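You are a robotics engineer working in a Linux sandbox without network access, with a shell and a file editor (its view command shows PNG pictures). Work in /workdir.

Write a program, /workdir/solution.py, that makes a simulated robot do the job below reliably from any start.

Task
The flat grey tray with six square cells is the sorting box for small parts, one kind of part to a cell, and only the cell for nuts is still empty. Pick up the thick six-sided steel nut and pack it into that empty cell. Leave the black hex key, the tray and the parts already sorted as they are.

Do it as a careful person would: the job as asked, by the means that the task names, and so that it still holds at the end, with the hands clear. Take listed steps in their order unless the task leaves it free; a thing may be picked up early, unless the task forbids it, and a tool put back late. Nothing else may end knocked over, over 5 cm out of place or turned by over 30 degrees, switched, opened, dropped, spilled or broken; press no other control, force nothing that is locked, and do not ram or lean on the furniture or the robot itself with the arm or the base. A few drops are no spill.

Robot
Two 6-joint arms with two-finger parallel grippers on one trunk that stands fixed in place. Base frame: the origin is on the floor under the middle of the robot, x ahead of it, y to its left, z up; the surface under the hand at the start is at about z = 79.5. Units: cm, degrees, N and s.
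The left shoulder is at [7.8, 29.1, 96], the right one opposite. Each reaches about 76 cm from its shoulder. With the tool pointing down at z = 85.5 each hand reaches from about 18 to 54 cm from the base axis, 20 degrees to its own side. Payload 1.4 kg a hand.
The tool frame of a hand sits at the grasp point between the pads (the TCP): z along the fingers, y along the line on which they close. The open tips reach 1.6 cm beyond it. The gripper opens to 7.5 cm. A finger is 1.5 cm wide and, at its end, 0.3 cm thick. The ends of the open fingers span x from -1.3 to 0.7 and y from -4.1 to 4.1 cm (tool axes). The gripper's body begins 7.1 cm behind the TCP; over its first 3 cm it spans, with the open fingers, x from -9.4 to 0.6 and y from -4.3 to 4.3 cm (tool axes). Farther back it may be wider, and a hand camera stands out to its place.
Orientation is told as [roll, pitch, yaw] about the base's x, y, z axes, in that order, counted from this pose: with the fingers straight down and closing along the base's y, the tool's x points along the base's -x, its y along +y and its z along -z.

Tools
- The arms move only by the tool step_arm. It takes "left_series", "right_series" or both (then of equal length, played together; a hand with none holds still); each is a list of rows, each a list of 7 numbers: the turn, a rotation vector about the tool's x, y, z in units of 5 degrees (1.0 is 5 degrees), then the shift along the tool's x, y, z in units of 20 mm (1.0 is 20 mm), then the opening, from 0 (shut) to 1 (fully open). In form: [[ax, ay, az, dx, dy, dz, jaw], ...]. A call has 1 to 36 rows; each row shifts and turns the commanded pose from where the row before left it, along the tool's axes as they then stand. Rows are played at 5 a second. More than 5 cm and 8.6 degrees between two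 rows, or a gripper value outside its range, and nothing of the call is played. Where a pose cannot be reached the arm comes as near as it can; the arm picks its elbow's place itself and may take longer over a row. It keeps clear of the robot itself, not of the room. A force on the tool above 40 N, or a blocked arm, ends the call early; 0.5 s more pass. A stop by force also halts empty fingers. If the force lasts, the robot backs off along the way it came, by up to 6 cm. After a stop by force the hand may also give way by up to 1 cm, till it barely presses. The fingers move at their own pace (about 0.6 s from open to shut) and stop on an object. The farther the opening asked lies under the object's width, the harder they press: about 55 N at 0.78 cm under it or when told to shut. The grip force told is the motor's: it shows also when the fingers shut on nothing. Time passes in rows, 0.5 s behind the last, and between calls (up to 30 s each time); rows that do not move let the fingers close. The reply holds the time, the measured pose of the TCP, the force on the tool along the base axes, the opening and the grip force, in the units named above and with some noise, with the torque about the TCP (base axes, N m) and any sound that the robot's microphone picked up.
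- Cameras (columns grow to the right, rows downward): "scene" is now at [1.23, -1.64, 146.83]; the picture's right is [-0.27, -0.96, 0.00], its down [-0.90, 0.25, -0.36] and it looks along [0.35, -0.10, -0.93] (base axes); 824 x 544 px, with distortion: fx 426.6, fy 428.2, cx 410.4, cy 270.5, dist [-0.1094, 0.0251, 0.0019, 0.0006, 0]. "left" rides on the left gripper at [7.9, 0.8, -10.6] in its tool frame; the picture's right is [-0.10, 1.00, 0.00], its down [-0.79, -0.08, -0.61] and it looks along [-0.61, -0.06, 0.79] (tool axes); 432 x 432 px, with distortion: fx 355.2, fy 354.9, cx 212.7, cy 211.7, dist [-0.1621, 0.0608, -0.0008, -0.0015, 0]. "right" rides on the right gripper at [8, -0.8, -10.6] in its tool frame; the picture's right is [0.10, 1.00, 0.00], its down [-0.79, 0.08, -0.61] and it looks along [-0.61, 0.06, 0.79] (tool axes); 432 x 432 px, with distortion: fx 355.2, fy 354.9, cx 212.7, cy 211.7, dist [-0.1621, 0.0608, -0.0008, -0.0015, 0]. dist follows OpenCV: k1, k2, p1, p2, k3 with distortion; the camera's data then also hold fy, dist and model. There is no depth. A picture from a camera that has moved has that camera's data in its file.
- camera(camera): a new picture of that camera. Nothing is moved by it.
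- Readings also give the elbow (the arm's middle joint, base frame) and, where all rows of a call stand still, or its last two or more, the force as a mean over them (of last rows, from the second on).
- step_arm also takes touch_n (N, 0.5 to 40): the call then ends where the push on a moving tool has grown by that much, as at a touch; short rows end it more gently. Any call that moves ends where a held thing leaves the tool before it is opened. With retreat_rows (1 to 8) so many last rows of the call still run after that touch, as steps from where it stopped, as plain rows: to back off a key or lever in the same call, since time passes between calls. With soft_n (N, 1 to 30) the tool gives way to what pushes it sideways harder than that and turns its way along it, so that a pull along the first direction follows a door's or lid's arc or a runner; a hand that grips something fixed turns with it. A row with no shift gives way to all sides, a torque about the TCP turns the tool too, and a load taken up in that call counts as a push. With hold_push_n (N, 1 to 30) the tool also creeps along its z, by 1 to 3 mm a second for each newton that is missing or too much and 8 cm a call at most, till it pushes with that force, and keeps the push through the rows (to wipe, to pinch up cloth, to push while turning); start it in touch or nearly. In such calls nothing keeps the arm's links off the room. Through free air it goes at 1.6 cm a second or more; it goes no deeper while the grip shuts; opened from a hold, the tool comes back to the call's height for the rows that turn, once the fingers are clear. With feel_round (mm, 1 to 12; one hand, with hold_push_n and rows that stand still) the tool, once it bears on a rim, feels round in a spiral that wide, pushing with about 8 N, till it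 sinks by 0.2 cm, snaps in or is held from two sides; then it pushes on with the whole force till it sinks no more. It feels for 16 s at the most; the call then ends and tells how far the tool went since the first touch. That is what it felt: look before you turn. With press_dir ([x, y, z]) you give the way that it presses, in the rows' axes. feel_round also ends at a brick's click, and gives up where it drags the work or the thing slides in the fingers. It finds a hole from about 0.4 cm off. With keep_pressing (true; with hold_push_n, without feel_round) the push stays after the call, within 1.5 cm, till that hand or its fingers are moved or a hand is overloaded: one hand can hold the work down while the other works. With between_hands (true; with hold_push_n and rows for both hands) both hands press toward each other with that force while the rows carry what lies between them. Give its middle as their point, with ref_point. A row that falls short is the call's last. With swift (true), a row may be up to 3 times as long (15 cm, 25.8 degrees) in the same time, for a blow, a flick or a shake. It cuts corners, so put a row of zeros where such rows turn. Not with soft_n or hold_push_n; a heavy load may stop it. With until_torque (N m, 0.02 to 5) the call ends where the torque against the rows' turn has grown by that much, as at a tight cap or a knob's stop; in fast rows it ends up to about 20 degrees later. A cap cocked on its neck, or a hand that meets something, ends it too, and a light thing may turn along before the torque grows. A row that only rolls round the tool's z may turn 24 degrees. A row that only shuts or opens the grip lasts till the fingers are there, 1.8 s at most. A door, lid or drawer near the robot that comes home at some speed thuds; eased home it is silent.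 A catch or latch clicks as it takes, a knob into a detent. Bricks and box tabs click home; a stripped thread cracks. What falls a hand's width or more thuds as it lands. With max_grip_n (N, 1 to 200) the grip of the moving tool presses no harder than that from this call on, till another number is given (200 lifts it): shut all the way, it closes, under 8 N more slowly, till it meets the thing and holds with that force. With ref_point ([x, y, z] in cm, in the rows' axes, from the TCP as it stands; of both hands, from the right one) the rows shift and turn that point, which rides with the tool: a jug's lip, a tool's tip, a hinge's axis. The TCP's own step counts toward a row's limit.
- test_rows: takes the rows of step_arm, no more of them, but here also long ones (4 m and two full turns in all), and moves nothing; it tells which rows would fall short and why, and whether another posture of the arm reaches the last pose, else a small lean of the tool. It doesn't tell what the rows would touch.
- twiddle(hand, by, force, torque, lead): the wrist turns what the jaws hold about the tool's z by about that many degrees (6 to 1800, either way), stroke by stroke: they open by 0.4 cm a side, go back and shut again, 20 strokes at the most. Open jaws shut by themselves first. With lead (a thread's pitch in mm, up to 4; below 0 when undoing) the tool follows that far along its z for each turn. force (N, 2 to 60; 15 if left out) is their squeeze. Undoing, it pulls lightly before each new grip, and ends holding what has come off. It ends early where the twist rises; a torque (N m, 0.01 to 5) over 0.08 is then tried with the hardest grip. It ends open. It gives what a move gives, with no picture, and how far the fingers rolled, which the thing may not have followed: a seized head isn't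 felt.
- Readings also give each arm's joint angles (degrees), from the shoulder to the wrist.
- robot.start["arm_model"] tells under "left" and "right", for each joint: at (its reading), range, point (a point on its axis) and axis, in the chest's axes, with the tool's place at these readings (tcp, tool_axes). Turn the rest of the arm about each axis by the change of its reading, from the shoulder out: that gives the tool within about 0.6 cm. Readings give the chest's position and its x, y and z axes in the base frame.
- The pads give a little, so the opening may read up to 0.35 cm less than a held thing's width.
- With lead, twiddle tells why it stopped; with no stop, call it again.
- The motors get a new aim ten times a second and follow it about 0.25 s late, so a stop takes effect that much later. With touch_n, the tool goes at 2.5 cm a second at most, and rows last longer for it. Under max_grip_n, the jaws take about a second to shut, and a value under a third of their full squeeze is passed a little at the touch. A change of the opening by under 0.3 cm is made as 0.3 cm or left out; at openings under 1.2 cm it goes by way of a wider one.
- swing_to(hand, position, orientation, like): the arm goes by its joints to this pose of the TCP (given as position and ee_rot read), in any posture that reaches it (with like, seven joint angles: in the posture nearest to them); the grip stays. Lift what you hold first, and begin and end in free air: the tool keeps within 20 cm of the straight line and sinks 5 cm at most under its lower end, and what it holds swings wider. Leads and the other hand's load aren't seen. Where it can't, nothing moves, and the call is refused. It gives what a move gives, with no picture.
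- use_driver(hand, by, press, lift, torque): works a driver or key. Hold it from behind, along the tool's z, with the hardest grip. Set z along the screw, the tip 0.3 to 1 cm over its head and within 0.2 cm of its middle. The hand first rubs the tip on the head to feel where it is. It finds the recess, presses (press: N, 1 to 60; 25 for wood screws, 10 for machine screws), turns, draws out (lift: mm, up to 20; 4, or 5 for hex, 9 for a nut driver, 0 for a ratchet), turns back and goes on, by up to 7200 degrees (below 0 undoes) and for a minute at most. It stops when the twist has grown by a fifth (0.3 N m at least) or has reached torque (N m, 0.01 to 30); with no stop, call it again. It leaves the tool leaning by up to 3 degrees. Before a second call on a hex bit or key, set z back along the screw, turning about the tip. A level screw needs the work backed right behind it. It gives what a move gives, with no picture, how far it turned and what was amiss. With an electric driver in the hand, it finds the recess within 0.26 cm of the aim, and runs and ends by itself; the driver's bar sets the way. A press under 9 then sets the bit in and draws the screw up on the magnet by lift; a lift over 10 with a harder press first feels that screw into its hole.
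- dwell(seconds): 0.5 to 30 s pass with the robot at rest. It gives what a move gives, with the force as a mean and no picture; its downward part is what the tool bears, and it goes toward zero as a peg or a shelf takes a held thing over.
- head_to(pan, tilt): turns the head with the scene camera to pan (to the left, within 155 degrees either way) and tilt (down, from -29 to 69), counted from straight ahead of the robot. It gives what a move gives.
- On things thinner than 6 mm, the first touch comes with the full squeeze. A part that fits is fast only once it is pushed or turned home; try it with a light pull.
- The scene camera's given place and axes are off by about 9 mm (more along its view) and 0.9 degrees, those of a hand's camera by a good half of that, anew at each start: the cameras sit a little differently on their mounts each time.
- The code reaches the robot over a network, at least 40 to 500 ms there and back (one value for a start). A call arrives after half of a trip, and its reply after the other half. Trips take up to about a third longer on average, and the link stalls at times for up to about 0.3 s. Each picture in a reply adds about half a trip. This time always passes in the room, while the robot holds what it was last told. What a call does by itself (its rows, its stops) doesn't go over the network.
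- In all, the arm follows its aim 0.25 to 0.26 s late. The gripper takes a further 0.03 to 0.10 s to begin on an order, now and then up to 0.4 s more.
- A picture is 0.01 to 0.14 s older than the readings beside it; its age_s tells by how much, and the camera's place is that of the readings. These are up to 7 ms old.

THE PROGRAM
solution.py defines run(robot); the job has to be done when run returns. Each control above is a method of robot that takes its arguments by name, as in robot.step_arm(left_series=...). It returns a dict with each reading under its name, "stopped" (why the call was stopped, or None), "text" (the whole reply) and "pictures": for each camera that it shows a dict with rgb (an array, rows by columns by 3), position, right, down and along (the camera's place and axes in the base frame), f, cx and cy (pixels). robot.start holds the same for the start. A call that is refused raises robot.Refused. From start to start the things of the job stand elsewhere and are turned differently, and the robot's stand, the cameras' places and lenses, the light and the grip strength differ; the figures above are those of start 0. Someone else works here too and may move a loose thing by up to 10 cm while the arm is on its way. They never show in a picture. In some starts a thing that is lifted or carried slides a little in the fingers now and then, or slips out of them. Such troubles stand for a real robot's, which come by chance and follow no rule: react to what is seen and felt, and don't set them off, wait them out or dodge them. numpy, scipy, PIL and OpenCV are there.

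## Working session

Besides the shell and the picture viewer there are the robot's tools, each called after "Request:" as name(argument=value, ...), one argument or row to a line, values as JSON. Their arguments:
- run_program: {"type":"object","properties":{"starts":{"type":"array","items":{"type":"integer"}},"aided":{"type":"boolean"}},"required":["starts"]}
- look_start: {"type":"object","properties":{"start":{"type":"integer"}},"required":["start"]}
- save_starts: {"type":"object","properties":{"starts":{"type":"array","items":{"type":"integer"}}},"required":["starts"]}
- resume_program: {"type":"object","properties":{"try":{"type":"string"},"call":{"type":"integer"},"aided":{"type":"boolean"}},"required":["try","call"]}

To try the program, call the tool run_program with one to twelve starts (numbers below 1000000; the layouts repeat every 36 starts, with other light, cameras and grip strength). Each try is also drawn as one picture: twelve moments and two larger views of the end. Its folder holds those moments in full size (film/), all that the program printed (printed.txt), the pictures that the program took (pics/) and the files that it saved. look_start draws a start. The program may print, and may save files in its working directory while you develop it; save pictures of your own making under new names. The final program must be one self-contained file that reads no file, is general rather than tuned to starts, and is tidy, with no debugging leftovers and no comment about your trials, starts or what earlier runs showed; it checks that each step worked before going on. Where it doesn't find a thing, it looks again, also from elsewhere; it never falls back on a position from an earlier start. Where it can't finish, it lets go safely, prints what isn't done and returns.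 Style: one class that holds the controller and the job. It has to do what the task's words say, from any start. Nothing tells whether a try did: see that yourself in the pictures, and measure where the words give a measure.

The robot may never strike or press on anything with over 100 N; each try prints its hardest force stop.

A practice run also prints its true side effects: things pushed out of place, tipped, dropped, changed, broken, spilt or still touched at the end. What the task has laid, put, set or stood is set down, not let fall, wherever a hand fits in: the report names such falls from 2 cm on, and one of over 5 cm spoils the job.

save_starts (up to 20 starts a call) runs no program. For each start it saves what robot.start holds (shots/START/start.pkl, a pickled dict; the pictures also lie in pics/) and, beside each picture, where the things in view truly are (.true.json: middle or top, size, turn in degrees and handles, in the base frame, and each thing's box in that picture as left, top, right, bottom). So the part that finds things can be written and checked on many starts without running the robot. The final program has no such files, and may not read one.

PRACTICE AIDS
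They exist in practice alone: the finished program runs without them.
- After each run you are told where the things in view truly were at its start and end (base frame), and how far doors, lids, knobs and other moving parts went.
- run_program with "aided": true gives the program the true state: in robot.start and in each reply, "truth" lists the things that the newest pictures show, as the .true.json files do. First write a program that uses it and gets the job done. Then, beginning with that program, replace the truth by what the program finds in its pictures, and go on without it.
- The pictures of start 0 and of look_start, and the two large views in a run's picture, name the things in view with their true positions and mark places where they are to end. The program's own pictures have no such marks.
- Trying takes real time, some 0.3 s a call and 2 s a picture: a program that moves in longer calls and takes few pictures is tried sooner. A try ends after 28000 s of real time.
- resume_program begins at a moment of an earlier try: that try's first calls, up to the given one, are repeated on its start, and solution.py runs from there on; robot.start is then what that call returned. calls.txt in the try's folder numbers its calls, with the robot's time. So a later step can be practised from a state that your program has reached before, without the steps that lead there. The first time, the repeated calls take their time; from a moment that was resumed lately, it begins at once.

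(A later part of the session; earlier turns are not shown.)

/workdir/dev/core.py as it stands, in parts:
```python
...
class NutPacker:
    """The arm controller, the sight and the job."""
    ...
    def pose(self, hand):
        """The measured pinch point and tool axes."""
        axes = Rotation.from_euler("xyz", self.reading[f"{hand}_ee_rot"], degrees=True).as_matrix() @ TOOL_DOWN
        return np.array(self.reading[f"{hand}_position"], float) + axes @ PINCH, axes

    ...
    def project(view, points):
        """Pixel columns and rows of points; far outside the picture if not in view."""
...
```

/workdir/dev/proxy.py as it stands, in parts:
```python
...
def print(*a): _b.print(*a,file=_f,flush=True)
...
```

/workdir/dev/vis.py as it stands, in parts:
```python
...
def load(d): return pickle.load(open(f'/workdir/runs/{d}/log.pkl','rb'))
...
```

Request:
run_program(
  starts=[0,1,2,3,4,5,6,7,8,9,10,11],
  aided=true,
)

```text
start 0: the program ran to its end; ended at 66 s after 41 calls; force stops 0; side effects: none; picture: runs/007_start0/film.png
truly, at the start (base frame, cm): nut middle [33.6, 2.7, 79.9], turned 46.0 degrees; middle front tray well top [49.5, 5.0, 79.8], turned -90.0 degrees; hex key middle [36.3, -14.7, 79.9], turned -161.0 degrees; bolt middle [49.4, -4.2, 80.8], turned -90.0 degrees; bolt middle [49.5, 14.4, 80.8], turned -90.0 degrees; six-well puck tray middle [54.2, 5.0, 80.1], turned -90.0 degrees; bolt middle [59.0, -4.2, 80.8], turned -90.0 degrees; bolt middle [59.0, 14.2, 80.8], turned -90.0 degrees; insulating tape middle [59.0, 5.0, 80.8], turned -90.0 degrees; ring gauge middle [65.5, -27.0, 80.2], turned -90.0 degrees; puck carrier middle [64.5, 34.0, 80.1], turned -90.0 degrees
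truly, at the end (base frame, cm): nut middle [49.6, 4.9, 80.3], turned 90.0 degrees; middle front tray well top [49.5, 5.0, 79.8], turned -90.0 degrees; hex key middle [36.3, -14.7, 79.9], turned -161.0 degrees; bolt middle [49.5, 14.4, 80.8], turned -90.0 degrees
truly, parts that move: jog button slides from 0 (shut) to 4 (open) mm: -0 at the start, -0 to -0 on the way, -0 at the end; read button slides from 0 (shut) to 4 (open) mm: -0 at the start, -0 to -0 on the way, -0 at the end; reset button slides from 0 (shut) to 4 (open) mm: -0 at the start, -0 to -0 on the way, -0 at the end; zero button slides from 0 (shut) to 4 (open) mm: -0 at the start, -0 to -0 on the way, -0 at the end; stop button slides from 0 (shut) to 4 (open) mm: -0 at the start, -0 to -0 on the way, -0 at the end; start button slides from 0 (shut) to 4 (open) mm: -0 at the start, -0 to -0 on the way, -0 at the end

start 1: the program ran to its end; ended at 59 s after 36 calls; force stops 0; side effects: none; picture: runs/007_start1/film.png
truly, at the start (base frame, cm): nut middle [40.4, 14.6, 79.9], turned 2.0 degrees; middle front tray well top [52.8, 0.0, 79.8], turned -90.0 degrees; hex key middle [41.3, -5.8, 79.9], turned 68.0 degrees; bolt middle [52.8, 9.4, 80.8], turned -90.0 degrees; bolt middle [52.7, -9.2, 80.8], turned -90.0 degrees; six-well puck tray middle [57.5, 0.0, 80.1], turned -90.0 degrees; bolt middle [62.3, 9.2, 80.8], turned -90.0 degrees; bolt middle [62.3, -9.2, 80.8], turned -90.0 degrees; insulating tape middle [62.3, 0.0, 80.8], turned -90.0 degrees; puck carrier middle [69.5, 29.0, 80.1], turned -90.0 degrees
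truly, at the end (base frame, cm): nut middle [52.9, 0.0, 80.3], turned -32.0 degrees; middle front tray well top [52.8, 0.0, 79.8], turned -90.0 degrees; hex key middle [41.3, -5.8, 79.9], turned 68.0 degrees
truly, parts that move: start button slides from 0 (shut) to 4 (open) mm: -0 at the start, -0 to -0 on the way, -0 at the end; stop button slides from 0 (shut) to 4 (open) mm: -0 at the start, -0 to -0 on the way, -0 at the end; reset button slides from 0 (shut) to 4 (open) mm: -0 at the start, -0 to -0 on the way, -0 at the end; jog button slides from 0 (shut) to 4 (open) mm: -0 at the start, -0 to -0 on the way, -0 at the end; read button slides from 0 (shut) to 4 (open) mm: -0 at the start, -0 to -0 on the way, -0 at the end

start 2: the program ran to its end; ended at 57 s after 46 calls; force stops 0; side effects: none; picture: runs/007_start2/film.png
truly, at the start (base frame, cm): nut middle [42.7, 3.2, 79.9], turned -79.0 degrees; middle front tray well top [50.7, 5.0, 79.8], turned -90.0 degrees; hex key middle [38.4, -5.0, 79.9], turned -90.0 degrees; bolt middle [50.7, 14.4, 80.8], turned -90.0 degrees; bolt middle [50.6, -4.2, 80.8], turned -90.0 degrees; six-well puck tray middle [55.4, 5.0, 80.1], turned -90.0 degrees; bolt middle [60.2, 14.2, 80.8], turned -90.0 degrees; bolt middle [60.2, -4.2, 80.8], turned -90.0 degrees; insulating tape middle [60.2, 5.0, 80.8], turned -90.0 degrees
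truly, at the end (base frame, cm): nut middle [50.9, 4.8, 80.3], turned -90.0 degrees; middle front tray well top [50.7, 5.0, 79.8], turned -90.0 degrees; hex key middle [38.4, -5.0, 79.9], turned -90.0 degrees; bolt middle [50.7, 14.4, 80.8], turned -90.0 degrees
truly, parts that move: reset button slides from 0 (shut) to 4 (open) mm: -0 at the start, -0 to -0 on the way, -0 at the end; stop button slides from 0 (shut) to 4 (open) mm: -0 at the start, -0 to -0 on the way, -0 at the end; jog button slides from 0 (shut) to 4 (open) mm: -0 at the start, -0 to -0 on the way, -0 at the end; start button slides from 0 (shut) to 4 (open) mm: -0 at the start, -0 to -0 on the way, -0 at the end; read button slides from 0 (shut) to 4 (open) mm: -0 at the start, -0 to -0 on the way, -0 at the end

start 3: the program ran to its end; ended at 57 s after 44 calls; force stops 0; side effects: none; picture: runs/007_start3/film.png
truly, at the start (base frame, cm): nut middle [44.2, 4.9, 79.9], turned 144.0 degrees; middle front tray well top [58.9, 0.0, 79.8], turned -90.0 degrees; hex key middle [44.8, -8.3, 79.9], turned -70.0 degrees; bolt middle [58.9, 9.4, 80.8], turned -90.0 degrees; bolt middle [58.8, -9.2, 80.8], turned -90.0 degrees; six-well puck tray middle [63.6, 0.0, 80.1], turned -90.0 degrees; bolt middle [68.4, 9.2, 80.8], turned -90.0 degrees; insulating tape middle [68.4, 0.0, 80.8], turned -90.0 degrees
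truly, at the end (base frame, cm): nut middle [59.3, -0.1, 80.3], turned 150.0 degrees; middle front tray well top [58.9, -0.1, 79.8], turned -90.0 degrees; hex key middle [44.8, -8.3, 79.9], turned -70.0 degrees
truly, parts that move: start button slides from 0 (shut) to 4 (open) mm: -0 at the start, -0 to -0 on the way, -0 at the end; stop button slides from 0 (shut) to 4 (open) mm: -0 at the start, -0 to -0 on the way, -0 at the end; reset button slides from 0 (shut) to 4 (open) mm: -0 at the start, -0 to -0 on the way, -0 at the end; jog button slides from 0 (shut) to 4 (open) mm: -0 at the start, -0 to -0 on the way, -0 at the end; read button slides from 0 (shut) to 4 (open) mm: -0 at the start, -0 to -0 on the way, -0 at the end

start 4: the program ran to its end; ended at 59 s after 34 calls; force stops 0; side effects: none; picture: runs/007_start4/film.png
truly, at the start (base frame, cm): nut middle [39.1, 1.4, 79.9], turned 38.0 degrees; middle front tray well top [60.3, -4.2, 79.8], turned -90.0 degrees; hex key middle [39.5, -21.8, 79.9], turned -115.0 degrees; bolt middle [60.2, -13.4, 80.8], turned -90.0 degrees; bolt middle [60.3, 5.2, 80.8], turned -90.0 degrees; six-well puck tray middle [65.0, -4.2, 80.1], turned -90.0 degrees; bolt middle [69.8, -13.4, 80.8], turned -90.0 degrees; bolt middle [69.8, 5.0, 80.8], turned -90.0 degrees; insulating tape middle [69.8, -4.2, 80.8], turned -90.0 degrees
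truly, at the end (base frame, cm): nut middle [61.1, -3.9, 80.3], turned 25.0 degrees; middle front tray well top [60.3, -4.2, 79.8], turned -90.0 degrees; hex key middle [39.5, -21.8, 79.9], turned -115.0 degrees
truly, parts that move: stop button slides from 0 (shut) to 4 (open) mm: -0 at the start, -0 to -0 on the way, -0 at the end; reset button slides from 0 (shut) to 4 (open) mm: -0 at the start, -0 to -0 on the way, -0 at the end; jog button slides from 0 (shut) to 4 (open) mm: -0 at the start, -0 to -0 on the way, -0 at the end; read button slides from 0 (shut) to 4 (open) mm: -0 at the start, -0 to -0 on the way, -0 at the end; start button slides from 0 (shut) to 4 (open) mm: -0 at the start, -0 to -0 on the way, -0 at the end; zero button slides from 0 (shut) to 4 (open) mm: -0 at the start, -0 to -0 on the way, -0 at the end

start 5: the program ran to its end; ended at 54 s after 35 calls; force stops 0; side effects: none; picture: runs/007_start5/film.png
truly, at the start (base frame, cm): nut middle [39.9, 10.6, 79.9], turned 49.0 degrees; middle front tray well top [51.8, -5.0, 79.8], turned -90.0 degrees; hex key middle [40.5, -17.0, 79.9], turned -110.0 degrees; bolt middle [51.8, 4.4, 80.8], turned -90.0 degrees; bolt middle [51.7, -14.2, 80.8], turned -90.0 degrees; six-well puck tray middle [56.5, -5.0, 80.1], turned -90.0 degrees; bolt middle [61.3, 4.2, 80.8], turned -90.0 degrees; insulating tape middle [61.3, -5.0, 80.8], turned -90.0 degrees; bolt middle [61.3, -14.2, 80.8], turned -90.0 degrees
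truly, at the end (base frame, cm): nut middle [52.1, -5.3, 80.3], turned 22.0 degrees; middle front tray well top [51.8, -5.0, 79.8], turned -90.0 degrees; hex key middle [40.5, -17.0, 79.9], turned -110.0 degrees; bolt middle [51.7, -14.2, 80.8], turned -90.0 degrees
truly, parts that move: start button slides from 0 (shut) to 4 (open) mm: -0 at the start, -0 to -0 on the way, -0 at the end; stop button slides from 0 (shut) to 4 (open) mm: -0 at the start, -0 to -0 on the way, -0 at the end; reset button slides from 0 (shut) to 4 (open) mm: -0 at the start, -0 to -0 on the way, -0 at the end; jog button slides from 0 (shut) to 4 (open) mm: -0 at the start, -0 to -0 on the way, -0 at the end; read button slides from 0 (shut) to 4 (open) mm: -0 at the start, -0 to -0 on the way, -0 at the end

start 6: the program ran to its end; ended at 42 s after 28 calls; force stops 0; side effects: none; picture: runs/007_start6/film.png
truly, at the start (base frame, cm): nut middle [51.1, 5.6, 79.9], turned -165.0 degrees; middle front tray well top [60.3, -10.9, 79.8], turned -90.0 degrees; hex key middle [47.5, -13.4, 79.9], turned -165.0 degrees; bolt middle [60.2, -20.1, 80.8], turned -90.0 degrees; bolt middle [60.3, -1.5, 80.8], turned -90.0 degrees; six-well puck tray middle [65.0, -10.9, 80.1], turned -90.0 degrees; insulating tape middle [69.8, -10.9, 80.8], turned -90.0 degrees; puck carrier middle [69.5, 24.0, 80.1], turned -90.0 degrees; bolt middle [69.8, -20.1, 80.8], turned -90.0 degrees
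truly, at the end (base frame, cm): nut middle [51.1, 5.6, 79.9], turned -165.0 degrees; middle front tray well top [60.3, -10.9, 79.8], turned -90.0 degrees; hex key middle [47.5, -13.4, 79.9], turned -165.0 degrees
truly, parts that move: start button slides from 0 (shut) to 4 (open) mm: -0 at the start, -0 to -0 on the way, -0 at the end; stop button slides from 0 (shut) to 4 (open) mm: -0 at the start, -0 to -0 on the way, -0 at the end; reset button slides from 0 (shut) to 4 (open) mm: -0 at the start, -0 to -0 on the way, -0 at the end; jog button slides from 0 (shut) to 4 (open) mm: -0 at the start, -0 to -0 on the way, -0 at the end; read button slides from 0 (shut) to 4 (open) mm: -0 at the start, -0 to -0 on the way, -0 at the end; direction switch turns from -30 (shut) to 30 (open) degrees: -30 at the start, -30 to -30 on the way, -30 at the end

start 7: the program ran to its end; ended at 79 s after 51 calls; force stops 7, the hardest at 40 N; side effects: none; picture: runs/007_start7/film.png
truly, at the start (base frame, cm): nut middle [44.9, 1.9, 79.9], turned 148.0 degrees; middle front tray well top [65.3, -12.7, 79.8], turned -90.0 degrees; hex key middle [51.2, -33.5, 79.9], turned -172.0 degrees; bolt middle [65.2, -21.9, 80.8], turned -90.0 degrees; bolt middle [65.3, -3.3, 80.8], turned -90.0 degrees
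truly, at the end (base frame, cm): nut middle [66.7, -12.2, 80.3], turned 137.0 degrees; middle front tray well top [65.3, -12.7, 79.8], turned -90.0 degrees; bolt middle [65.2, -21.9, 80.8], turned -90.0 degrees; six-well puck tray middle [70.0, -12.7, 80.1], turned -90.0 degrees; bolt middle [65.3, -3.3, 80.8], turned -90.0 degrees; insulating tape middle [74.8, -12.7, 80.8], turned -90.0 degrees; bolt middle [74.8, -21.9, 80.8], turned -90.0 degrees; bolt middle [74.8, -3.5, 80.8], turned -90.0 degrees; ring gauge middle [75.5, -37.0, 80.2], turned -90.0 degrees; jog button middle [88.9, -14.1, 87.4], slid to -0.0 (shut 0.0, open 0.4); read button middle [88.9, -20.3, 87.4], slid to -0.0 (shut 0.0, open 0.4); reset button middle [88.9, -7.9, 87.4], slid to -0.0 (shut 0.0, open 0.4); zero button middle [88.9, -26.5, 87.4], slid to -0.0 (shut 0.0, open 0.4); stop button middle [88.9, -1.7, 87.4], slid to -0.0 (shut 0.0, open 0.4); start button middle [88.9, 4.5, 87.4], slid to -0.0 (shut 0.0, open 0.4); emergency stop knob middle [96.5, -25.2, 90.1], slid to 0.0 (shut 0.0, open 0.8)
truly, parts that move: stop button slides from 0 (shut) to 4 (open) mm: -0 at the start, -0 to -0 on the way, -0 at the end; start button slides from 0 (shut) to 4 (open) mm: -0 at the start, -0 to -0 on the way, -0 at the end; reset button slides from 0 (shut) to 4 (open) mm: -0 at the start, -0 to -0 on the way, -0 at the end; jog button slides from 0 (shut) to 4 (open) mm: -0 at the start, -0 to -0 on the way, -0 at the end; read button slides from 0 (shut) to 4 (open) mm: -0 at the start, -0 to -0 on the way, -0 at the end; zero button slides from 0 (shut) to 4 (open) mm: -0 at the start, -0 to -0 on the way, -0 at the end; emergency stop knob slides from 0 (shut) to 8 (open) mm: 0 at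 the start, 0 to 0 on the way, 0 at the end

start 8: the program ran to its end; ended at 61 s after 35 calls; force stops 0; side effects: none; picture: runs/007_start8/film.png
truly, at the start (base frame, cm): nut middle [43.5, 9.7, 79.9], turned 101.0 degrees; middle front tray well top [65.3, -4.1, 79.8], turned -90.0 degrees; hex key middle [44.8, -13.7, 79.9], turned -75.0 degrees; bolt middle [65.3, 5.3, 80.8], turned -90.0 degrees; bolt middle [65.2, -13.3, 80.8], turned -90.0 degrees
truly, at the end (base frame, cm): nut middle [64.4, -4.5, 80.3], turned 84.0 degrees; middle front tray well top [65.3, -4.1, 79.8], turned -90.0 degrees; hex key middle [44.8, -13.7, 79.9], turned -75.0 degrees
truly, parts that move: jog button slides from 0 (shut) to 4 (open) mm: -0 at the start, -0 to -0 on the way, -0 at the end; reset button slides from 0 (shut) to 4 (open) mm: -0 at the start, -0 to -0 on the way, -0 at the end; read button slides from 0 (shut) to 4 (open) mm: -0 at the start, -0 to -0 on the way, -0 at the end; stop button slides from 0 (shut) to 4 (open) mm: -0 at the start, -0 to -0 on the way, -0 at the end; zero button slides from 0 (shut) to 4 (open) mm: -0 at the start, -0 to -0 on the way, -0 at the end; start button slides from 0 (shut) to 4 (open) mm: -0 at the start, -0 to -0 on the way, -0 at the end

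start 9: the program ran to its end; ended at 57 s after 35 calls; force stops 0; side effects: none; picture: runs/007_start9/film.png
truly, at the start (base frame, cm): nut middle [45.6, 0.3, 79.9], turned -23.0 degrees; middle front tray well top [55.5, -5.0, 79.8], turned -90.0 degrees; hex key middle [43.2, -15.0, 79.9], turned -90.0 degrees; bolt middle [55.4, -14.2, 80.8], turned -90.0 degrees; bolt middle [55.5, 4.4, 80.8], turned -90.0 degrees; six-well puck tray middle [60.2, -5.0, 80.1], turned -90.0 degrees; bolt middle [65.0, -14.2, 80.8], turned -90.0 degrees; insulating tape middle [65.0, -5.0, 80.8], turned -90.0 degrees; bolt middle [65.0, 4.2, 80.8], turned -90.0 degrees
truly, at the end (base frame, cm): nut middle [55.8, -4.6, 80.3], turned -34.0 degrees; middle front tray well top [55.5, -5.0, 79.8], turned -90.0 degrees; hex key middle [43.2, -15.0, 79.9], turned -90.0 degrees
truly, parts that move: stop button slides from 0 (shut) to 4 (open) mm: -0 at the start, -0 to -0 on the way, -0 at the end; start button slides from 0 (shut) to 4 (open) mm: -0 at the start, -0 to -0 on the way, -0 at the end; reset button slides from 0 (shut) to 4 (open) mm: -0 at the start, -0 to -0 on the way, -0 at the end; jog button slides from 0 (shut) to 4 (open) mm: -0 at the start, -0 to -0 on the way, -0 at the end; read button slides from 0 (shut) to 4 (open) mm: -0 at the start, -0 to -0 on the way, -0 at the end

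start 10: the program ran to its end; ended at 63 s after 36 calls; force stops 0; side effects: none; picture: runs/007_start10/film.png
truly, at the start (base frame, cm): nut middle [40.4, -1.3, 79.9], turned -146.0 degrees; middle front tray well top [55.3, 1.2, 79.8], turned -90.0 degrees; hex key middle [49.7, -21.3, 79.9], turned 81.0 degrees; bolt middle [55.3, 10.6, 80.8], turned -90.0 degrees; bolt middle [55.2, -8.0, 80.8], turned -90.0 degrees; six-well puck tray middle [60.0, 1.2, 80.1], turned -90.0 degrees; bolt middle [64.8, 10.4, 80.8], turned -90.0 degrees; puck carrier middle [64.5, 24.0, 80.1], turned -90.0 degrees; insulating tape middle [64.8, 1.2, 80.8], turned -90.0 degrees; bolt middle [64.8, -8.0, 80.8], turned -90.0 degrees
truly, at the end (base frame, cm): nut middle [55.5, 1.0, 80.3], turned -153.0 degrees; middle front tray well top [55.3, 1.2, 79.8], turned -90.0 degrees; hex key middle [49.7, -21.3, 79.9], turned 81.0 degrees
truly, parts that move: stop button slides from 0 (shut) to 4 (open) mm: -0 at the start, -0 to -0 on the way, -0 at the end; start button slides from 0 (shut) to 4 (open) mm: -0 at the start, -0 to -0 on the way, -0 at the end; reset button slides from 0 (shut) to 4 (open) mm: -0 at the start, -0 to -0 on the way, -0 at the end; jog button slides from 0 (shut) to 4 (open) mm: -0 at the start, -0 to -0 on the way, -0 at the end; read button slides from 0 (shut) to 4 (open) mm: -0 at the start, -0 to -0 on the way, -0 at the end; direction switch turns from -30 (shut) to 30 (open) degrees: -30 at the start, -30 to -30 on the way, -30 at the end

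start 11: the program ran to its end; ended at 30 s after 26 calls; force stops 0; side effects: none; picture: runs/007_start11/film.png
truly, at the start (base frame, cm): nut middle [52.5, -4.2, 79.9], turned -158.0 degrees; middle front tray well top [60.3, -6.3, 79.8], turned -90.0 degrees; hex key middle [45.8, -25.0, 79.9], turned -82.0 degrees; bolt middle [60.2, -15.5, 80.8], turned -90.0 degrees; bolt middle [60.3, 3.1, 80.8], turned -90.0 degrees; six-well puck tray middle [65.0, -6.3, 80.1], turned -90.0 degrees
truly, at the end (base frame, cm): nut middle [52.5, -4.2, 79.9], turned -158.0 degrees; middle front tray well top [60.3, -6.3, 79.8], turned -90.0 degrees; hex key middle [45.8, -25.0, 79.9], turned -82.0 degrees
```

```bash
cd /workdir/runs; for s in 6 11 7 2 3; do echo "== $s"; cut -c1-170 007_start$s/out.txt | sed 's/array//g' | uniq -c | head -24; done; cd /workdir/dev; cat > calls.py <<'E'
import sys,pickle,numpy as np
np.set_printoptions(precision=1,suppress=True,linewidth=200)
L=pickle.load(open(f'/workdir/runs/{sys.argv[1]}/rec.pkl','rb'));h=sys.argv[2]
a,b=(int(x) for x in sys.argv[3:5])
for i,(n,k,o) in list(enumerate(L))[a:b]:
    if h+'_position' in o: print(i,n,len(k.get(h+'_series',[])),o['time_s'],o[h+'_position'],o[h+'_ee_rot'],o[h+'_wrist_force'],o[h+'_width'],np.array(o[h+'_joint angles'])[[0,1,3,4,5,6]],(o['stopped'] or '')[:60])
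    else: print(i,n,k)
E
python3 calls.py 007_start7 right 18 52
```

```text
== 6
      1 survey [54.3  5.4] (([ 67.8, -11.4]), -0.5) [-4.75  0.  ]
      1 nut 0.25 [58.75 10.1 ] 23
      1 nut 0.19 [57.48 12.69] 12
      1 Setback: no nut lies where it was expected.
      1 Setback: the hand did not get to its place.
      1 survey [ 76.22 -14.78] (([ 67.4, -10.8]), -0.5) [-4.75  0.  ]
      1 survey [ 76.42 -20.48] (([ 67.8, -11.4]), -0.5) [-4.75  0.  ]
      1 survey [ 76.57 -20.33] (([ 67.8, -11.4]), -0.5) [-4.75  0.  ]
      1 survey [ 76.43 -19.88] (([ 67.8, -11.4]), -0.5) [-4.75  0.  ]
      1 survey [ 76.57 -20.78] (([ 67.8, -11.4]), -0.5) [-4.75  0.  ]
      1 survey [ 76.77 -15.23] (([ 67.8, -11.4]), -0.5) [-4.75  0.  ]
      1 Not done: the nut is not packed, as the hand did not get to its place.
== 11
      1 survey [67.62 -9.95] (([62.4, -6.6]), -0.5) [-4.75  0.  ]
      1 survey [ 70.91 -11.3 ] (([62.6, -6.2]), -1.0) [-4.75  0.  ]
      6 survey [ 70.91 -11.45] (([62.6, -6.2]), -1.0) [-4.75  0.  ]
      1 Not done: the nut is not packed, as the nut was not seen in its cell.
== 7
      1 survey [45.15  3.6 ] (([ 69.4, -11. ]), -0.5) [-4.75  0.  ]
      1 nut 0.12 [41.09  0.23] 24
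      1 Setback: no nut lies where it was expected.
      1 survey [45.3  -2.85] (([ 69.4, -11. ]), -0.5) [-4.75  0.  ]
      1 nut 0.56 [45.33 -2.85] 15
      1 nut 0.51 [45.2 -3. ] 14
      1 nut 0.57 [44.77 -3.33] 14
      1 touch 79.88 -0.68 -0.18
      1 nut 0.59 [44.76 -3.23] 14
      1 touch 79.85 -0.03 0.01
      1 cell 0.34 [ 67.9  -11.05  80.35] from [ 64.65 -10.96]
      1 cell 0.31 [ 68.6  -11.12  80.24] from [ 67.9  -11.05]
      1 set 1.33 [ 67.44 -11.47  82.15]
      1 Setback: a move was stopped in row 5 (right hand): the force on the tool passed its limit at 40 N (the readings are from after the stop); the commanded pose is now the me
      1 Setback: a move was stopped in row 3 (right hand): the force on the tool passed its limit at 40 N (the readings are from after the stop); the commanded pose is now the me
      1 Setback: a move was stopped in row 4 (right hand): the force on the tool passed its limit at 40 N (the readings are from after the stop); the commanded pose is now the me
      2 Setback: a move was stopped in row 3 (right hand): the force on the tool passed its limit at 40 N (the readings are from after the stop); the commanded pose is now the me
      1 Setback: a move was stopped in row 4 (right hand): the force on the tool passed its limit at 40 N (the readings are from after the stop); the commanded pose is now the me
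      1 Setback: a move was stopped in row 2 (right hand): the force on the tool passed its limit at 40 N (the readings are from after the stop); the commanded pose is now the me
      1 Not done: the nut is not packed, as a move was stopped in row 2 (right hand): the force on the tool passed its limit at 40 N (the readings are from after the stop); the c
== 2
      1 survey [42.75  3.  ] (([55.2,  4.4]), 0.5) [-4.75  0.  ]
      1 nut 0.4 [42.67  2.29] -17
      1 nut 0.39 [42.58  2.36] 43
      1 nut 0.26 [42.37  2.64] -18
      1 touch 79.73 -0.35 0.2
      1 nut 0.24 [42.44  2.58] -14
      1 touch 79.69 0.01 0.09
      1 cell 0.27 [50.93  4.43 80.07] from [50.45  4.36]
      1 cell 0.26 [51.    4.41 80.  ] from [50.93  4.43]
      1 set 0.27 [50.8   4.49 80.66]
      1 survey [51.45  4.52] (([55.2,  4.4]), 0.5) [-4.75  0.  ]
      1 Done: the nut lies in the tray's empty cell.
== 3
      1 survey [45.   5.7] (([63.8,  0.4]), 0.0) [-4.75  0.  ]
      1 nut 0.52 [44.24  3.78] -33
      1 nut 0.49 [44.06  3.74] 19
      1 nut 0.32 [43.69  4.13] -35
      1 touch 79.74 -0.51 0.18
      1 nut 0.39 [43.82  4.18] 20
      1 touch 79.79 -0.21 0.13
      1 cell 0.32 [59.8  -0.78 80.03] from [59.05  0.4 ]
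      1 cell 0.31 [59.71 -1.09 80.07] from [59.8  -0.78]
      1 set 0.96 [59.2  -0.78 81.59]
      1 survey [60.35  0.55] (([63.8,  0.4]), 0.0) [-4.75  0.  ]
      1 Done: the nut lies in the tray's empty cell.
18 step_arm 2 32.2 [45.15, -2.98, 81.56] [0.3, -12.5, 15.1] [3.1, 1.2, 5.7] 3.8 [34.2 50.5 68.9 48.7 93.7 18.7] 
19 step_arm 2 33.5 [45.17, -3.0, 81.53] [0.4, -12.5, 15.1] [4.0, 1.6, 6.9] 3.79 [34.2 50.5 68.9 48.6 93.7 18.7] 
20 step_arm 2 34.7 [45.2, -3.04, 81.58] [0.4, -12.5, 15.0] [3.2, 1.7, 3.4] 3.8 [34.1 50.4 69.  48.6 93.7 18.7] 
21 camera {'camera': 'right'}
22 step_arm 3 36.8 [44.69, -3.35, 82.6] [-0.2, -10.9, 15.2] [-0.9, -0.9, -2.1] 3.8 [34.2 50.2 67.  52.6 93.7 18.7] 
23 step_arm 2 38.0 [44.58, -3.42, 82.01] [-0.2, -11.0, 15.1] [4.8, 3.6, 0.0] 3.8 [34.2 50.1 68.6 51.  93.7 18.7] 
24 step_arm 2 39.3 [44.66, -3.31, 81.71] [0.0, -11.4, 15.2] [3.8, 2.8, -0.7] 3.8 [34.2 50.1 69.1 50.  93.7 18.7] 
25 step_arm 2 40.5 [44.69, -3.3, 81.63] [0.0, -11.5, 15.1] [5.7, 3.6, 1.6] 3.8 [34.2 50.2 69.3 49.6 93.7 18.7] 
26 step_arm 2 41.8 [44.67, -3.28, 81.61] [0.1, -11.7, 15.2] [5.4, 4.1, 3.5] 3.8 [34.2 49.9 69.9 49.1 93.7 18.7] 
27 step_arm 2 43.0 [44.68, -3.32, 81.56] [0.1, -11.7, 15.1] [7.0, 4.1, 5.7] 3.79 [34.2 49.9 69.9 49.  93.7 18.7] 
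28 step_arm 2 44.2 [44.67, -3.31, 81.53] [0.1, -11.8, 15.1] [7.1, 4.3, 7.3] 3.79 [34.2 49.9 70.1 48.9 93.7 18.7] 
29 step_arm 2 45.5 [44.64, -3.27, 81.51] [0.1, -11.8, 15.2] [4.9, 2.8, 7.7] 3.79 [34.3 49.9 70.2 48.7 93.7 18.7] 
30 step_arm 2 46.7 [44.63, -3.28, 81.55] [0.2, -11.9, 15.1] [1.3, 0.8, 5.1] 3.8 [34.2 49.7 70.4 48.6 93.7 18.7] 
31 camera {'camera': 'right'}
32 step_arm 4 49.2 [44.69, -3.08, 81.56] [0.9, -12.2, 15.0] [1.7, 1.6, 4.5] 1.52 [34.2 49.6 70.6 48.  93.1 18.8] 
33 step_arm 4 50.8 [44.28, -3.49, 83.79] [-0.1, -10.5, 15.2] [0.5, 0.5, -2.6] 1.52 [34.2 48.8 66.9 54.5 93.5 18.8] 
34 step_arm 11 53.8 [56.46, -10.78, 84.92] [-0.3, -17.3, 20.3] [-14.2, -4.5, -1.8] 1.51 [21.  64.8 34.5 63.3 90.5  0.7] 
35 step_arm 7 56.3 [63.39, -11.02, 84.18] [-0.2, -31.7, 18.3] [-1.1, -0.9, 0.1] 1.51 [18.4 67.2 35.  46.1 90.2  0.1] 
36 camera {'camera': 'right'}
37 step_arm 3 58.4 [65.75, -11.42, 84.62] [-0.2, -37.1, 17.4] [3.4, 1.9, 1.5] 1.51 [17.3 67.3 35.8 39.7 90.1  0. ] 
38 camera {'camera': 'right'}
39 step_arm 2 60.3 [66.77, -11.42, 85.56] [-0.3, -38.8, 17.3] [-14.4, -4.9, -0.5] 1.51 [17.  69.7 29.8 41.6 90.1 -0.2] 
40 step_arm 4 61.9 [66.49, -11.71, 82.67] [-0.2, -37.3, 17.3] [13.2, 5.3, 1.7] 1.51 [16.8 70.6 33.9 38.2 90.  -0.3] 
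41 step_arm 2 63.2 [66.77, -11.65, 83.22] [-0.2, -38.3, 17.3] [11.1, 4.3, 4.7] 1.51 [16.8 70.  34.2 37.4 90.  -0.3] 
42 step_arm 2 64.4 [66.77, -11.66, 83.17] [-0.1, -38.4, 17.2] [11.0, 4.0, 5.2] 1.51 [16.8 69.8 34.9 36.9 89.8 -0.4] 
43 step_arm 2 65.7 [66.74, -11.68, 83.23] [-0.1, -38.5, 17.2] [3.0, 1.8, 1.4] 1.51 [16.8 69.5 35.3 36.8 89.8 -0.4] 
44 step_arm 4 67.5 [66.56, -11.71, 83.06] [-0.1, -38.0, 17.2] [-9.5, -1.4, -0.6] 2.92 [16.8 69.4 35.7 37.  89.8 -0.4] 
45 step_arm 5 69.7 [65.3, -12.04, 85.49] [-0.1, -34.7, 17.3] [-5.8, -3.1, -2.5] 2.92 [16.8 70.  27.5 47.8 89.9 -0.4] stopped in row 5 (right hand): the force on the tool passed 
46 step_arm 3 71.0 [63.82, -12.49, 83.61] [-0.1, -30.4, 17.4] [-3.5, -0.5, -0.9] 2.92 [16.8 70.4 29.4 49.8 89.8 -0.5] stopped in row 3 (right hand): the force on the tool passed 
47 step_arm 4 72.5 [62.75, -12.76, 84.22] [0.0, -27.8, 17.4] [4.3, 1.1, 1.0] 2.92 [16.9 70.6 27.  54.7 89.8 -0.4] stopped in row 4 (right hand): the force on the tool passed 
48 step_arm 3 74.1 [61.1, -13.25, 82.98] [0.1, -23.4, 17.4] [11.9, 3.6, -1.5] 2.92 [16.9 70.8 28.2 57.6 89.7 -0.5] stopped in row 3 (right hand): the force on the tool passed 
49 step_arm 4 75.8 [58.33, -14.1, 82.01] [0.1, -16.5, 17.3] [-4.7, -1.1, -5.6] 2.92 [16.8 70.7 29.5 63.4 89.8 -0.5] stopped in row 3 (right hand): the force on the tool passed 
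50 step_arm 5 77.4 [57.82, -14.16, 84.83] [0.1, -16.7, 17.4] [7.2, 3.2, 0.6] 2.92 [17.  67.9 28.6 66.8 89.7 -0.4] stopped in row 4 (right hand): the force on the tool passed 
51 step_arm 3 78.6 [55.72, -14.81, 82.63] [0.3, -10.2, 17.4] [-6.4, -1.7, -6.1] 2.92 [16.9 71.  27.2 71.6 89.6 -0.4] stopped in row 2 (right hand): the force on the tool passed 
```

```bash
cd /workdir/dev; cat > rp.py <<'E'
import importlib.util,pickle,numpy as np,cv2,glob,time,sys
sp=importlib.util.spec_from_file_location('core','/workdir/dev/core.py');core=importlib.util.module_from_spec(sp);sp.loader.exec_module(core)
from scipy.spatial.transform import Rotation
np.set_printoptions(precision=2,suppress=True,linewidth=200)
class R: pass
def load(d):
    L=pickle.load(open(f'/workdir/runs/{d}/rec.pkl','rb'));r=R();r.start=L[0][2];return L,core.NutPacker(r)
def pics(L):
    last=None
    for i,(n,k,o) in enumerate(L):
        if 'left_position' in o: last=o
        if n=='camera': yield i,k['camera'],o['pictures'][k['camera']],last,{t['name']:t for t in o.get('truth',[])}
E
python3 - <<'E'
from rp import *
L,v=load('007_start6');P=list(pics(L));im=[p[2]['rgb'][...,::-1] for p in P if p[1]!='scene'][:2]
for p in P[1:3]:
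    v.reading=p[3];print(v.pose(p[1])[0],p[3][p[1]+'_ee_rot'],v.project(p[2],np.array([51.1,5.6,79.9])),p[4].get('nut',{}).get('centre'))
L,v=load('007_start3');P=list(pics(L));im+=[p[2]['rgb'][...,::-1] for p in P if p[1]!='scene'][-2:]
cv2.imwrite('/tmp/a.png',np.hstack(im))
a=np.random.rand(160,216).astype(np.float32);b=a.copy();c=a.copy()
print(cv2.phaseCorrelate(a,b,cv2.createHanningWindow(a.shape[::-1],cv2.CV_32F)),abs(a-c).max())
a=np.random.rand(161,221).astype(np.float32);b=a.copy();c=a.copy()
print(cv2.phaseCorrelate(a,b,cv2.createHanningWindow(a.shape[::-1],cv2.CV_32F)),abs(a-c).max())
E
python3 calls.py 007_start3 left 31 42 | cut -c1-150;python3 calls.py 007_start8 right 22 33 | cut -c1-150; grep -h set ../runs/007_*/out.txt | tr '\n' ';'; grep -h ^survey ../runs/007_start{0,1,4,5,8,9,10}/out.txt | cut -c1-30 | tr '\n' ';'; grep -l Setback ../runs/007_*/out.txt
```

```text
[54.05  4.95 84.06] [0.2, -28.7, 35.6] (np.float32(277.0562), np.float32(66.18341)) [51.1, 5.6, 79.9]
[59.2  10.01 83.79] [0.7, -43.5, 22.8] (np.float32(207.13211), np.float32(-156.73997)) [51.1, 5.6, 79.9]
((1.30181376789551e-09, 1.2221335055073723e-12), 1.0000002302373112) 0.99623406
((0.5000000000000142, 0.0), 1.0000000021913071) 0.0
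31 camera {'camera': 'left'}
32 step_arm 2 39.7 [58.7, 0.19, 84.91] [0.1, -32.6, -29.7] [-1.1, 0.3, 0.6] 1.52 [29.5 65.9 36.1 45.4 90.  -0.1] 
33 camera {'camera': 'left'}
34 step_arm 2 41.2 [58.56, -0.03, 84.88] [0.1, -32.6, -29.8] [-6.9, 4.1, 0.2] 1.52 [29.7 66.  36.  45.4 90.  -0.1] 
35 step_arm 4 42.6 [58.42, -0.35, 82.66] [0.0, -32.0, -29.9] [1.7, -0.6, 1.1] 1.52 [30.1 67.3 38.4 42.3 90.1  0.1] 
36 step_arm 2 43.7 [58.5, -0.42, 82.58] [0.0, -32.3, -29.9] [5.8, -3.0, 3.1] 1.52 [30.1 67.4 38.4 41.9 90.1  0.1] 
37 step_arm 2 44.8 [58.55, -0.46, 82.56] [0.0, -32.4, -29.9] [7.2, -3.9, 3.7] 1.52 [30.1 67.4 38.4 41.8 90.1  0.2] 
38 step_arm 2 45.9 [58.56, -0.46, 82.53] [0.0, -32.6, -29.9] [0.2, 0.8, 2.8] 1.52 [30.1 67.  39.5 40.9 90.1  0.2] 
39 step_arm 2 47.1 [58.66, -0.47, 82.73] [0.0, -33.0, -29.9] [1.5, -0.4, 0.4] 1.52 [30.1 66.8 39.4 40.8 90.1  0.1] 
40 step_arm 4 48.7 [58.79, -0.5, 82.53] [0.2, -32.9, -30.0] [-8.3, 5.4, 1.1] 2.92 [30.1 67.8 38.  41.4 90.3  0.1] 
41 step_arm 5 50.4 [57.88, 0.02, 85.77] [0.2, -29.4, -30.0] [-2.2, 1.7, -1.3] 2.92 [30.1 73.9 17.2 59.6 90.3  0.1] 
22 step_arm 2 38.1 [63.17, -4.95, 84.26] [-0.1, -36.5, 23.7] [3.7, 1.4, 1.1] 1.5 [23.7 67.7 35.6 40.1 90.1  0. ] 
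23 camera {'camera': 'right'}
24 step_arm 2 40.3 [63.27, -4.97, 84.38] [-0.1, -36.6, 23.6] [-5.7, -1.5, -0.3] 1.5 [23.6 67.9 35.  40.5 90.1  0. ] 
25 step_arm 5 42.2 [63.45, -4.96, 82.37] [-0.1, -37.3, 23.6] [-0.8, -0.1, 0.9] 1.5 [23.6 67.9 39.9 34.9 90.1  0. ] 
26 step_arm 2 43.6 [63.54, -4.96, 82.11] [-0.1, -37.5, 23.6] [-0.4, 2.1, 1.4] 1.5 [23.6 68.  40.4 34.2 90.1  0. ] 
27 step_arm 2 45.0 [63.46, -4.96, 81.67] [-0.1, -37.4, 23.5] [-0.1, 0.4, 1.6] 1.5 [23.6 68.  41.3 33.2 90.1  0. ] 
28 step_arm 2 46.3 [63.6, -4.95, 81.57] [-0.1, -37.8, 23.6] [1.3, 1.7, 2.7] 1.5 [23.5 68.  41.8 32.4 90.1  0. ] 
29 step_arm 2 47.6 [63.8, -4.85, 81.54] [-0.1, -38.5, 23.6] [4.9, 2.9, 3.9] 1.5 [23.5 67.9 42.5 31.2 90.1  0. ] 
30 step_arm 2 49.0 [63.82, -4.85, 81.56] [-0.1, -38.5, 23.6] [-4.9, -1.2, 0.8] 1.5 [23.5 67.9 42.3 31.3 90.1  0. ] 
31 step_arm 4 51.0 [63.82, -4.86, 81.55] [-0.1, -38.5, 23.5] [-4.4, -1.3, 1.1] 2.92 [23.5 67.9 42.2 31.3 90.1  0. ] 
32 step_arm 6 53.2 [63.53, -5.17, 87.02] [-0.1, -37.0, 23.5] [-8.0, -3.8, -0.8] 2.92 [23.3 70.  25.  48.  90.  -0.1] 
set 0.16 [49.55  4.69 80.46];set 0.79 [53.11 -0.2  80.72];set 0.23 [55.37  0.8  80.67];set 0.27 [50.8   4.49 80.66];set 0.96 [59.2  -0.78 81.59];set 0.83 [61.03 -3.59 81.16];set 0.71 [51.99 -5.98 81.06];set 1.33 [ 67.44 -11.47  82.15];set 0.48 [64.49 -4.56 80.48];set 0.35 [55.52 -4.59 80.47];survey [33.    1.95] (array([5;survey [38.55 -5.1 ] (array([5;survey [48.7   4.07] (array([5;survey [40.5  13.35] (array([5;survey [53.05 -1.67] (array([5;survey [38.25  1.95] (array([6;survey [60.95 -3.57] (array([6;survey [41.55 12.75] (array([5;survey [54.25 -3.47] (array([5;survey [43.65 10.95] (array([6;survey [64.75 -3.46] (array([6;survey [46.05 -1.2 ] (array([6;survey [56.76 -6.57] (array([6;survey [40.8  0. ] (array([59.;survey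 [56.    2.15] (array([5;../runs/007_start0/out.txt
../runs/007_start6/out.txt
../runs/007_start7/out.txt
```

View /tmp/a.png

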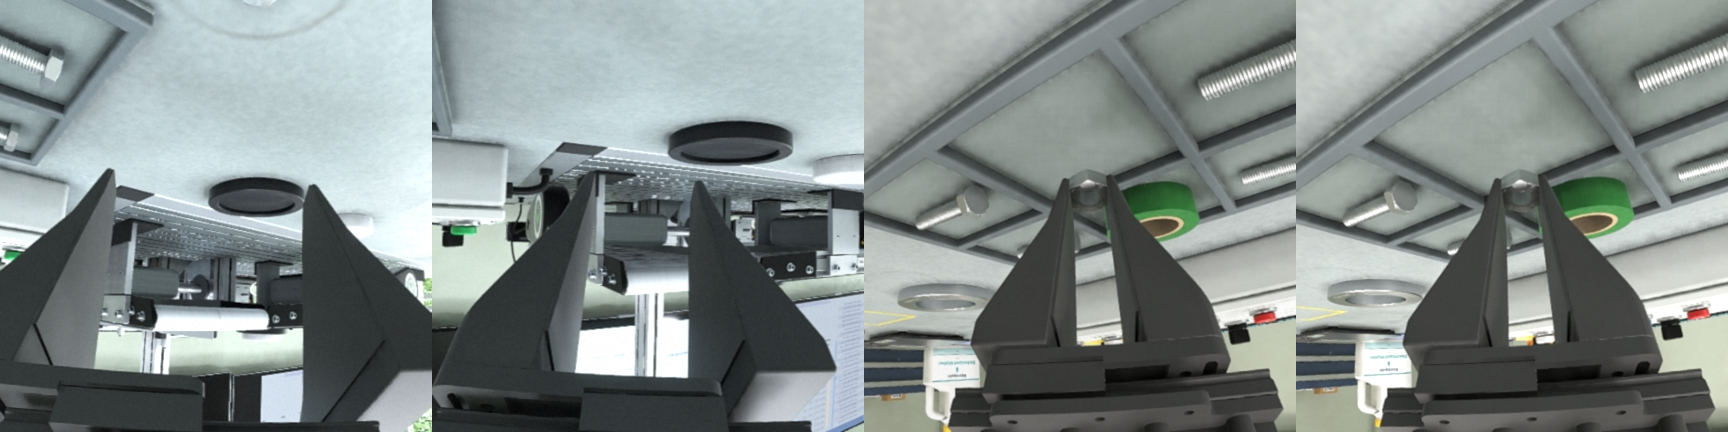

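```bash
cd /workdir/dev; python3 - <<'E'
from rp import *
for s,h,a,b in((3,'left',34,42),(7,'right',39,46),(4,'left',22,31),(4,'right',22,31),(1,'left',25,34)):
    L,v=load(f'007_start{s}');print('==',s)
    for i in range(a,b):
        n,k,o=L[i]
        if n!='step_arm' or h+'_series' not in k: continue
        v.reading=o;t=[t for t in o.get('truth',[]) if t['name']=='nut']
        print(i,v.pose(h)[0],o[h+'_ee_rot'][1],o[h+'_wrist_force'][2],o[h+'_width'],[(x['centre'],x['tilt'],x['foot_top_z']) for x in t])
E
cat ../runs/007_start0/out.txt | head -5 | cut -c1-100
```

```text
== 3
34 [59.1  -0.33 83.73] -32.6 0.2 1.52 [([59.1, 0.4, 82.9], 20, [82.2, 83.6])]
35 [58.94 -0.65 81.5 ] -32.0 1.1 1.52 [([58.9, 0.2, 80.6], 20, [79.9, 81.3])]
36 [59.03 -0.72 81.43] -32.3 3.1 1.52 [([59.0, 0.1, 80.6], 20, [79.9, 81.3])]
37 [59.08 -0.77 81.41] -32.4 3.7 1.52 [([59.1, 0.1, 80.6], 20, [79.9, 81.3])]
38 [59.09 -0.77 81.38] -32.6 2.8 1.52 [([59.1, 0.0, 80.6], 20, [79.9, 81.3])]
39 [59.2  -0.78 81.59] -33.0 0.4 1.52 [([59.2, 0.0, 80.8], 21, [80.0, 81.5])]
40 [59.33 -0.81 81.38] -32.9 1.1 2.92 [([59.3, -0.1, 80.3], 0, [79.9, 80.7])]
41 [58.36 -0.25 84.59] -29.4 -1.3 2.92 [([59.3, -0.1, 80.3], 0, [79.9, 80.7])]
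== 7
39 [ 67.48 -11.21  84.48] -38.8 -0.5 1.51 [([65.3, -12.4, 80.9], 23, [80.1, 81.8])]
40 [ 67.17 -11.5   81.58] -37.3 1.7 1.51 [([66.6, -12.3, 80.7], 26, [79.8, 81.5])]
41 [ 67.47 -11.44  82.14] -38.3 4.7 1.51 [([66.6, -12.3, 80.7], 26, [79.8, 81.5])]
42 [ 67.47 -11.45  82.09] -38.4 5.2 1.51 [([66.6, -12.2, 80.7], 26, [79.8, 81.5])]
43 [ 67.44 -11.47  82.15] -38.5 1.4 1.51 [([66.6, -12.2, 80.7], 26, [79.8, 81.5])]
44 [ 67.25 -11.5   81.97] -38.0 -0.6 2.92 [([66.8, -12.2, 80.3], 0, [79.9, 80.7])]
45 [ 65.93 -11.85  84.36] -34.7 -2.5 2.92 [([66.8, -12.2, 80.3], 0, [79.9, 80.7])]
== 4
== 4
22 [60.19 -3.61 82.29] -29.7 0.0 1.54 [([60.1, -4.0, 81.7], 20, [81.0, 82.4])]
24 [60.55 -3.65 82.84] -30.5 -0.3 1.54 [([60.4, -4.0, 82.2], 21, [81.4, 82.9])]
25 [60.51 -3.78 81.2 ] -30.5 2.8 1.54 [([60.4, -4.2, 80.6], 21, [79.9, 81.3])]
26 [60.51 -3.77 81.15] -30.6 3.6 1.54 [([60.4, -4.2, 80.6], 21, [79.9, 81.3])]
27 [60.92 -3.64 81.21] -31.6 2.0 1.54 [([60.9, -4.0, 80.7], 22, [80.0, 81.4])]
28 [61.03 -3.59 81.12] -31.8 5.3 1.54 [([60.9, -4.0, 80.6], 22, [79.9, 81.3])]
29 [61.03 -3.59 81.16] -31.9 2.4 1.54 [([61.0, -3.9, 80.6], 22, [79.9, 81.3])]
30 [60.98 -3.5  81.22] -31.9 -0.5 2.94 [([61.1, -3.9, 80.3], 0, [79.9, 80.7])]
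== 1
25 [53.13 -0.45 83.67] -20.6 -1.3 1.51 [([53.0, -0.1, 83.4], 11, [82.8, 84.0])]
26 [52.96 -0.2  80.76] -19.7 2.5 1.51 [([52.8, 0.1, 80.5], 10, [79.9, 81.0])]
27 [52.98 -0.2  80.72] -19.8 1.8 1.51 [([52.8, 0.1, 80.5], 10, [79.9, 81.0])]
28 [53.01 -0.22 80.68] -19.9 5.1 1.51 [([52.8, 0.1, 80.5], 10, [79.9, 81.0])]
29 [53.06 -0.24 80.65] -20.0 5.6 1.51 [([52.8, 0.0, 80.5], 11, [79.9, 81.0])]
30 [53.09 -0.23 80.67] -20.3 6.9 1.51 [([52.9, 0.0, 80.5], 11, [79.9, 81.0])]
31 [53.11 -0.2  80.72] -20.3 1.7 1.51 [([52.9, 0.0, 80.5], 11, [79.9, 81.0])]
32 [53.29 -0.36 80.66] -20.9 2.3 2.92 [([52.9, 0.0, 80.3], 0, [79.9, 80.7])]
33 [53.24 -0.26 85.91] -20.9 0.9 2.92 [([52.9, 0.0, 80.3], 0, [79.9, 80.7])]
survey [33.    1.95] (array([52.6,  3.8]), 0.5) [-4.75  0.  ]
nut 0.2 [29.7  6.2] -2
Setback: no nut lies where it was expected.
survey [38.55 -5.1 ] (array([52.6,  3.8]), 0.5) [-4.75  0.  ]
nut 0.52 [38.94 -5.15] -16
```

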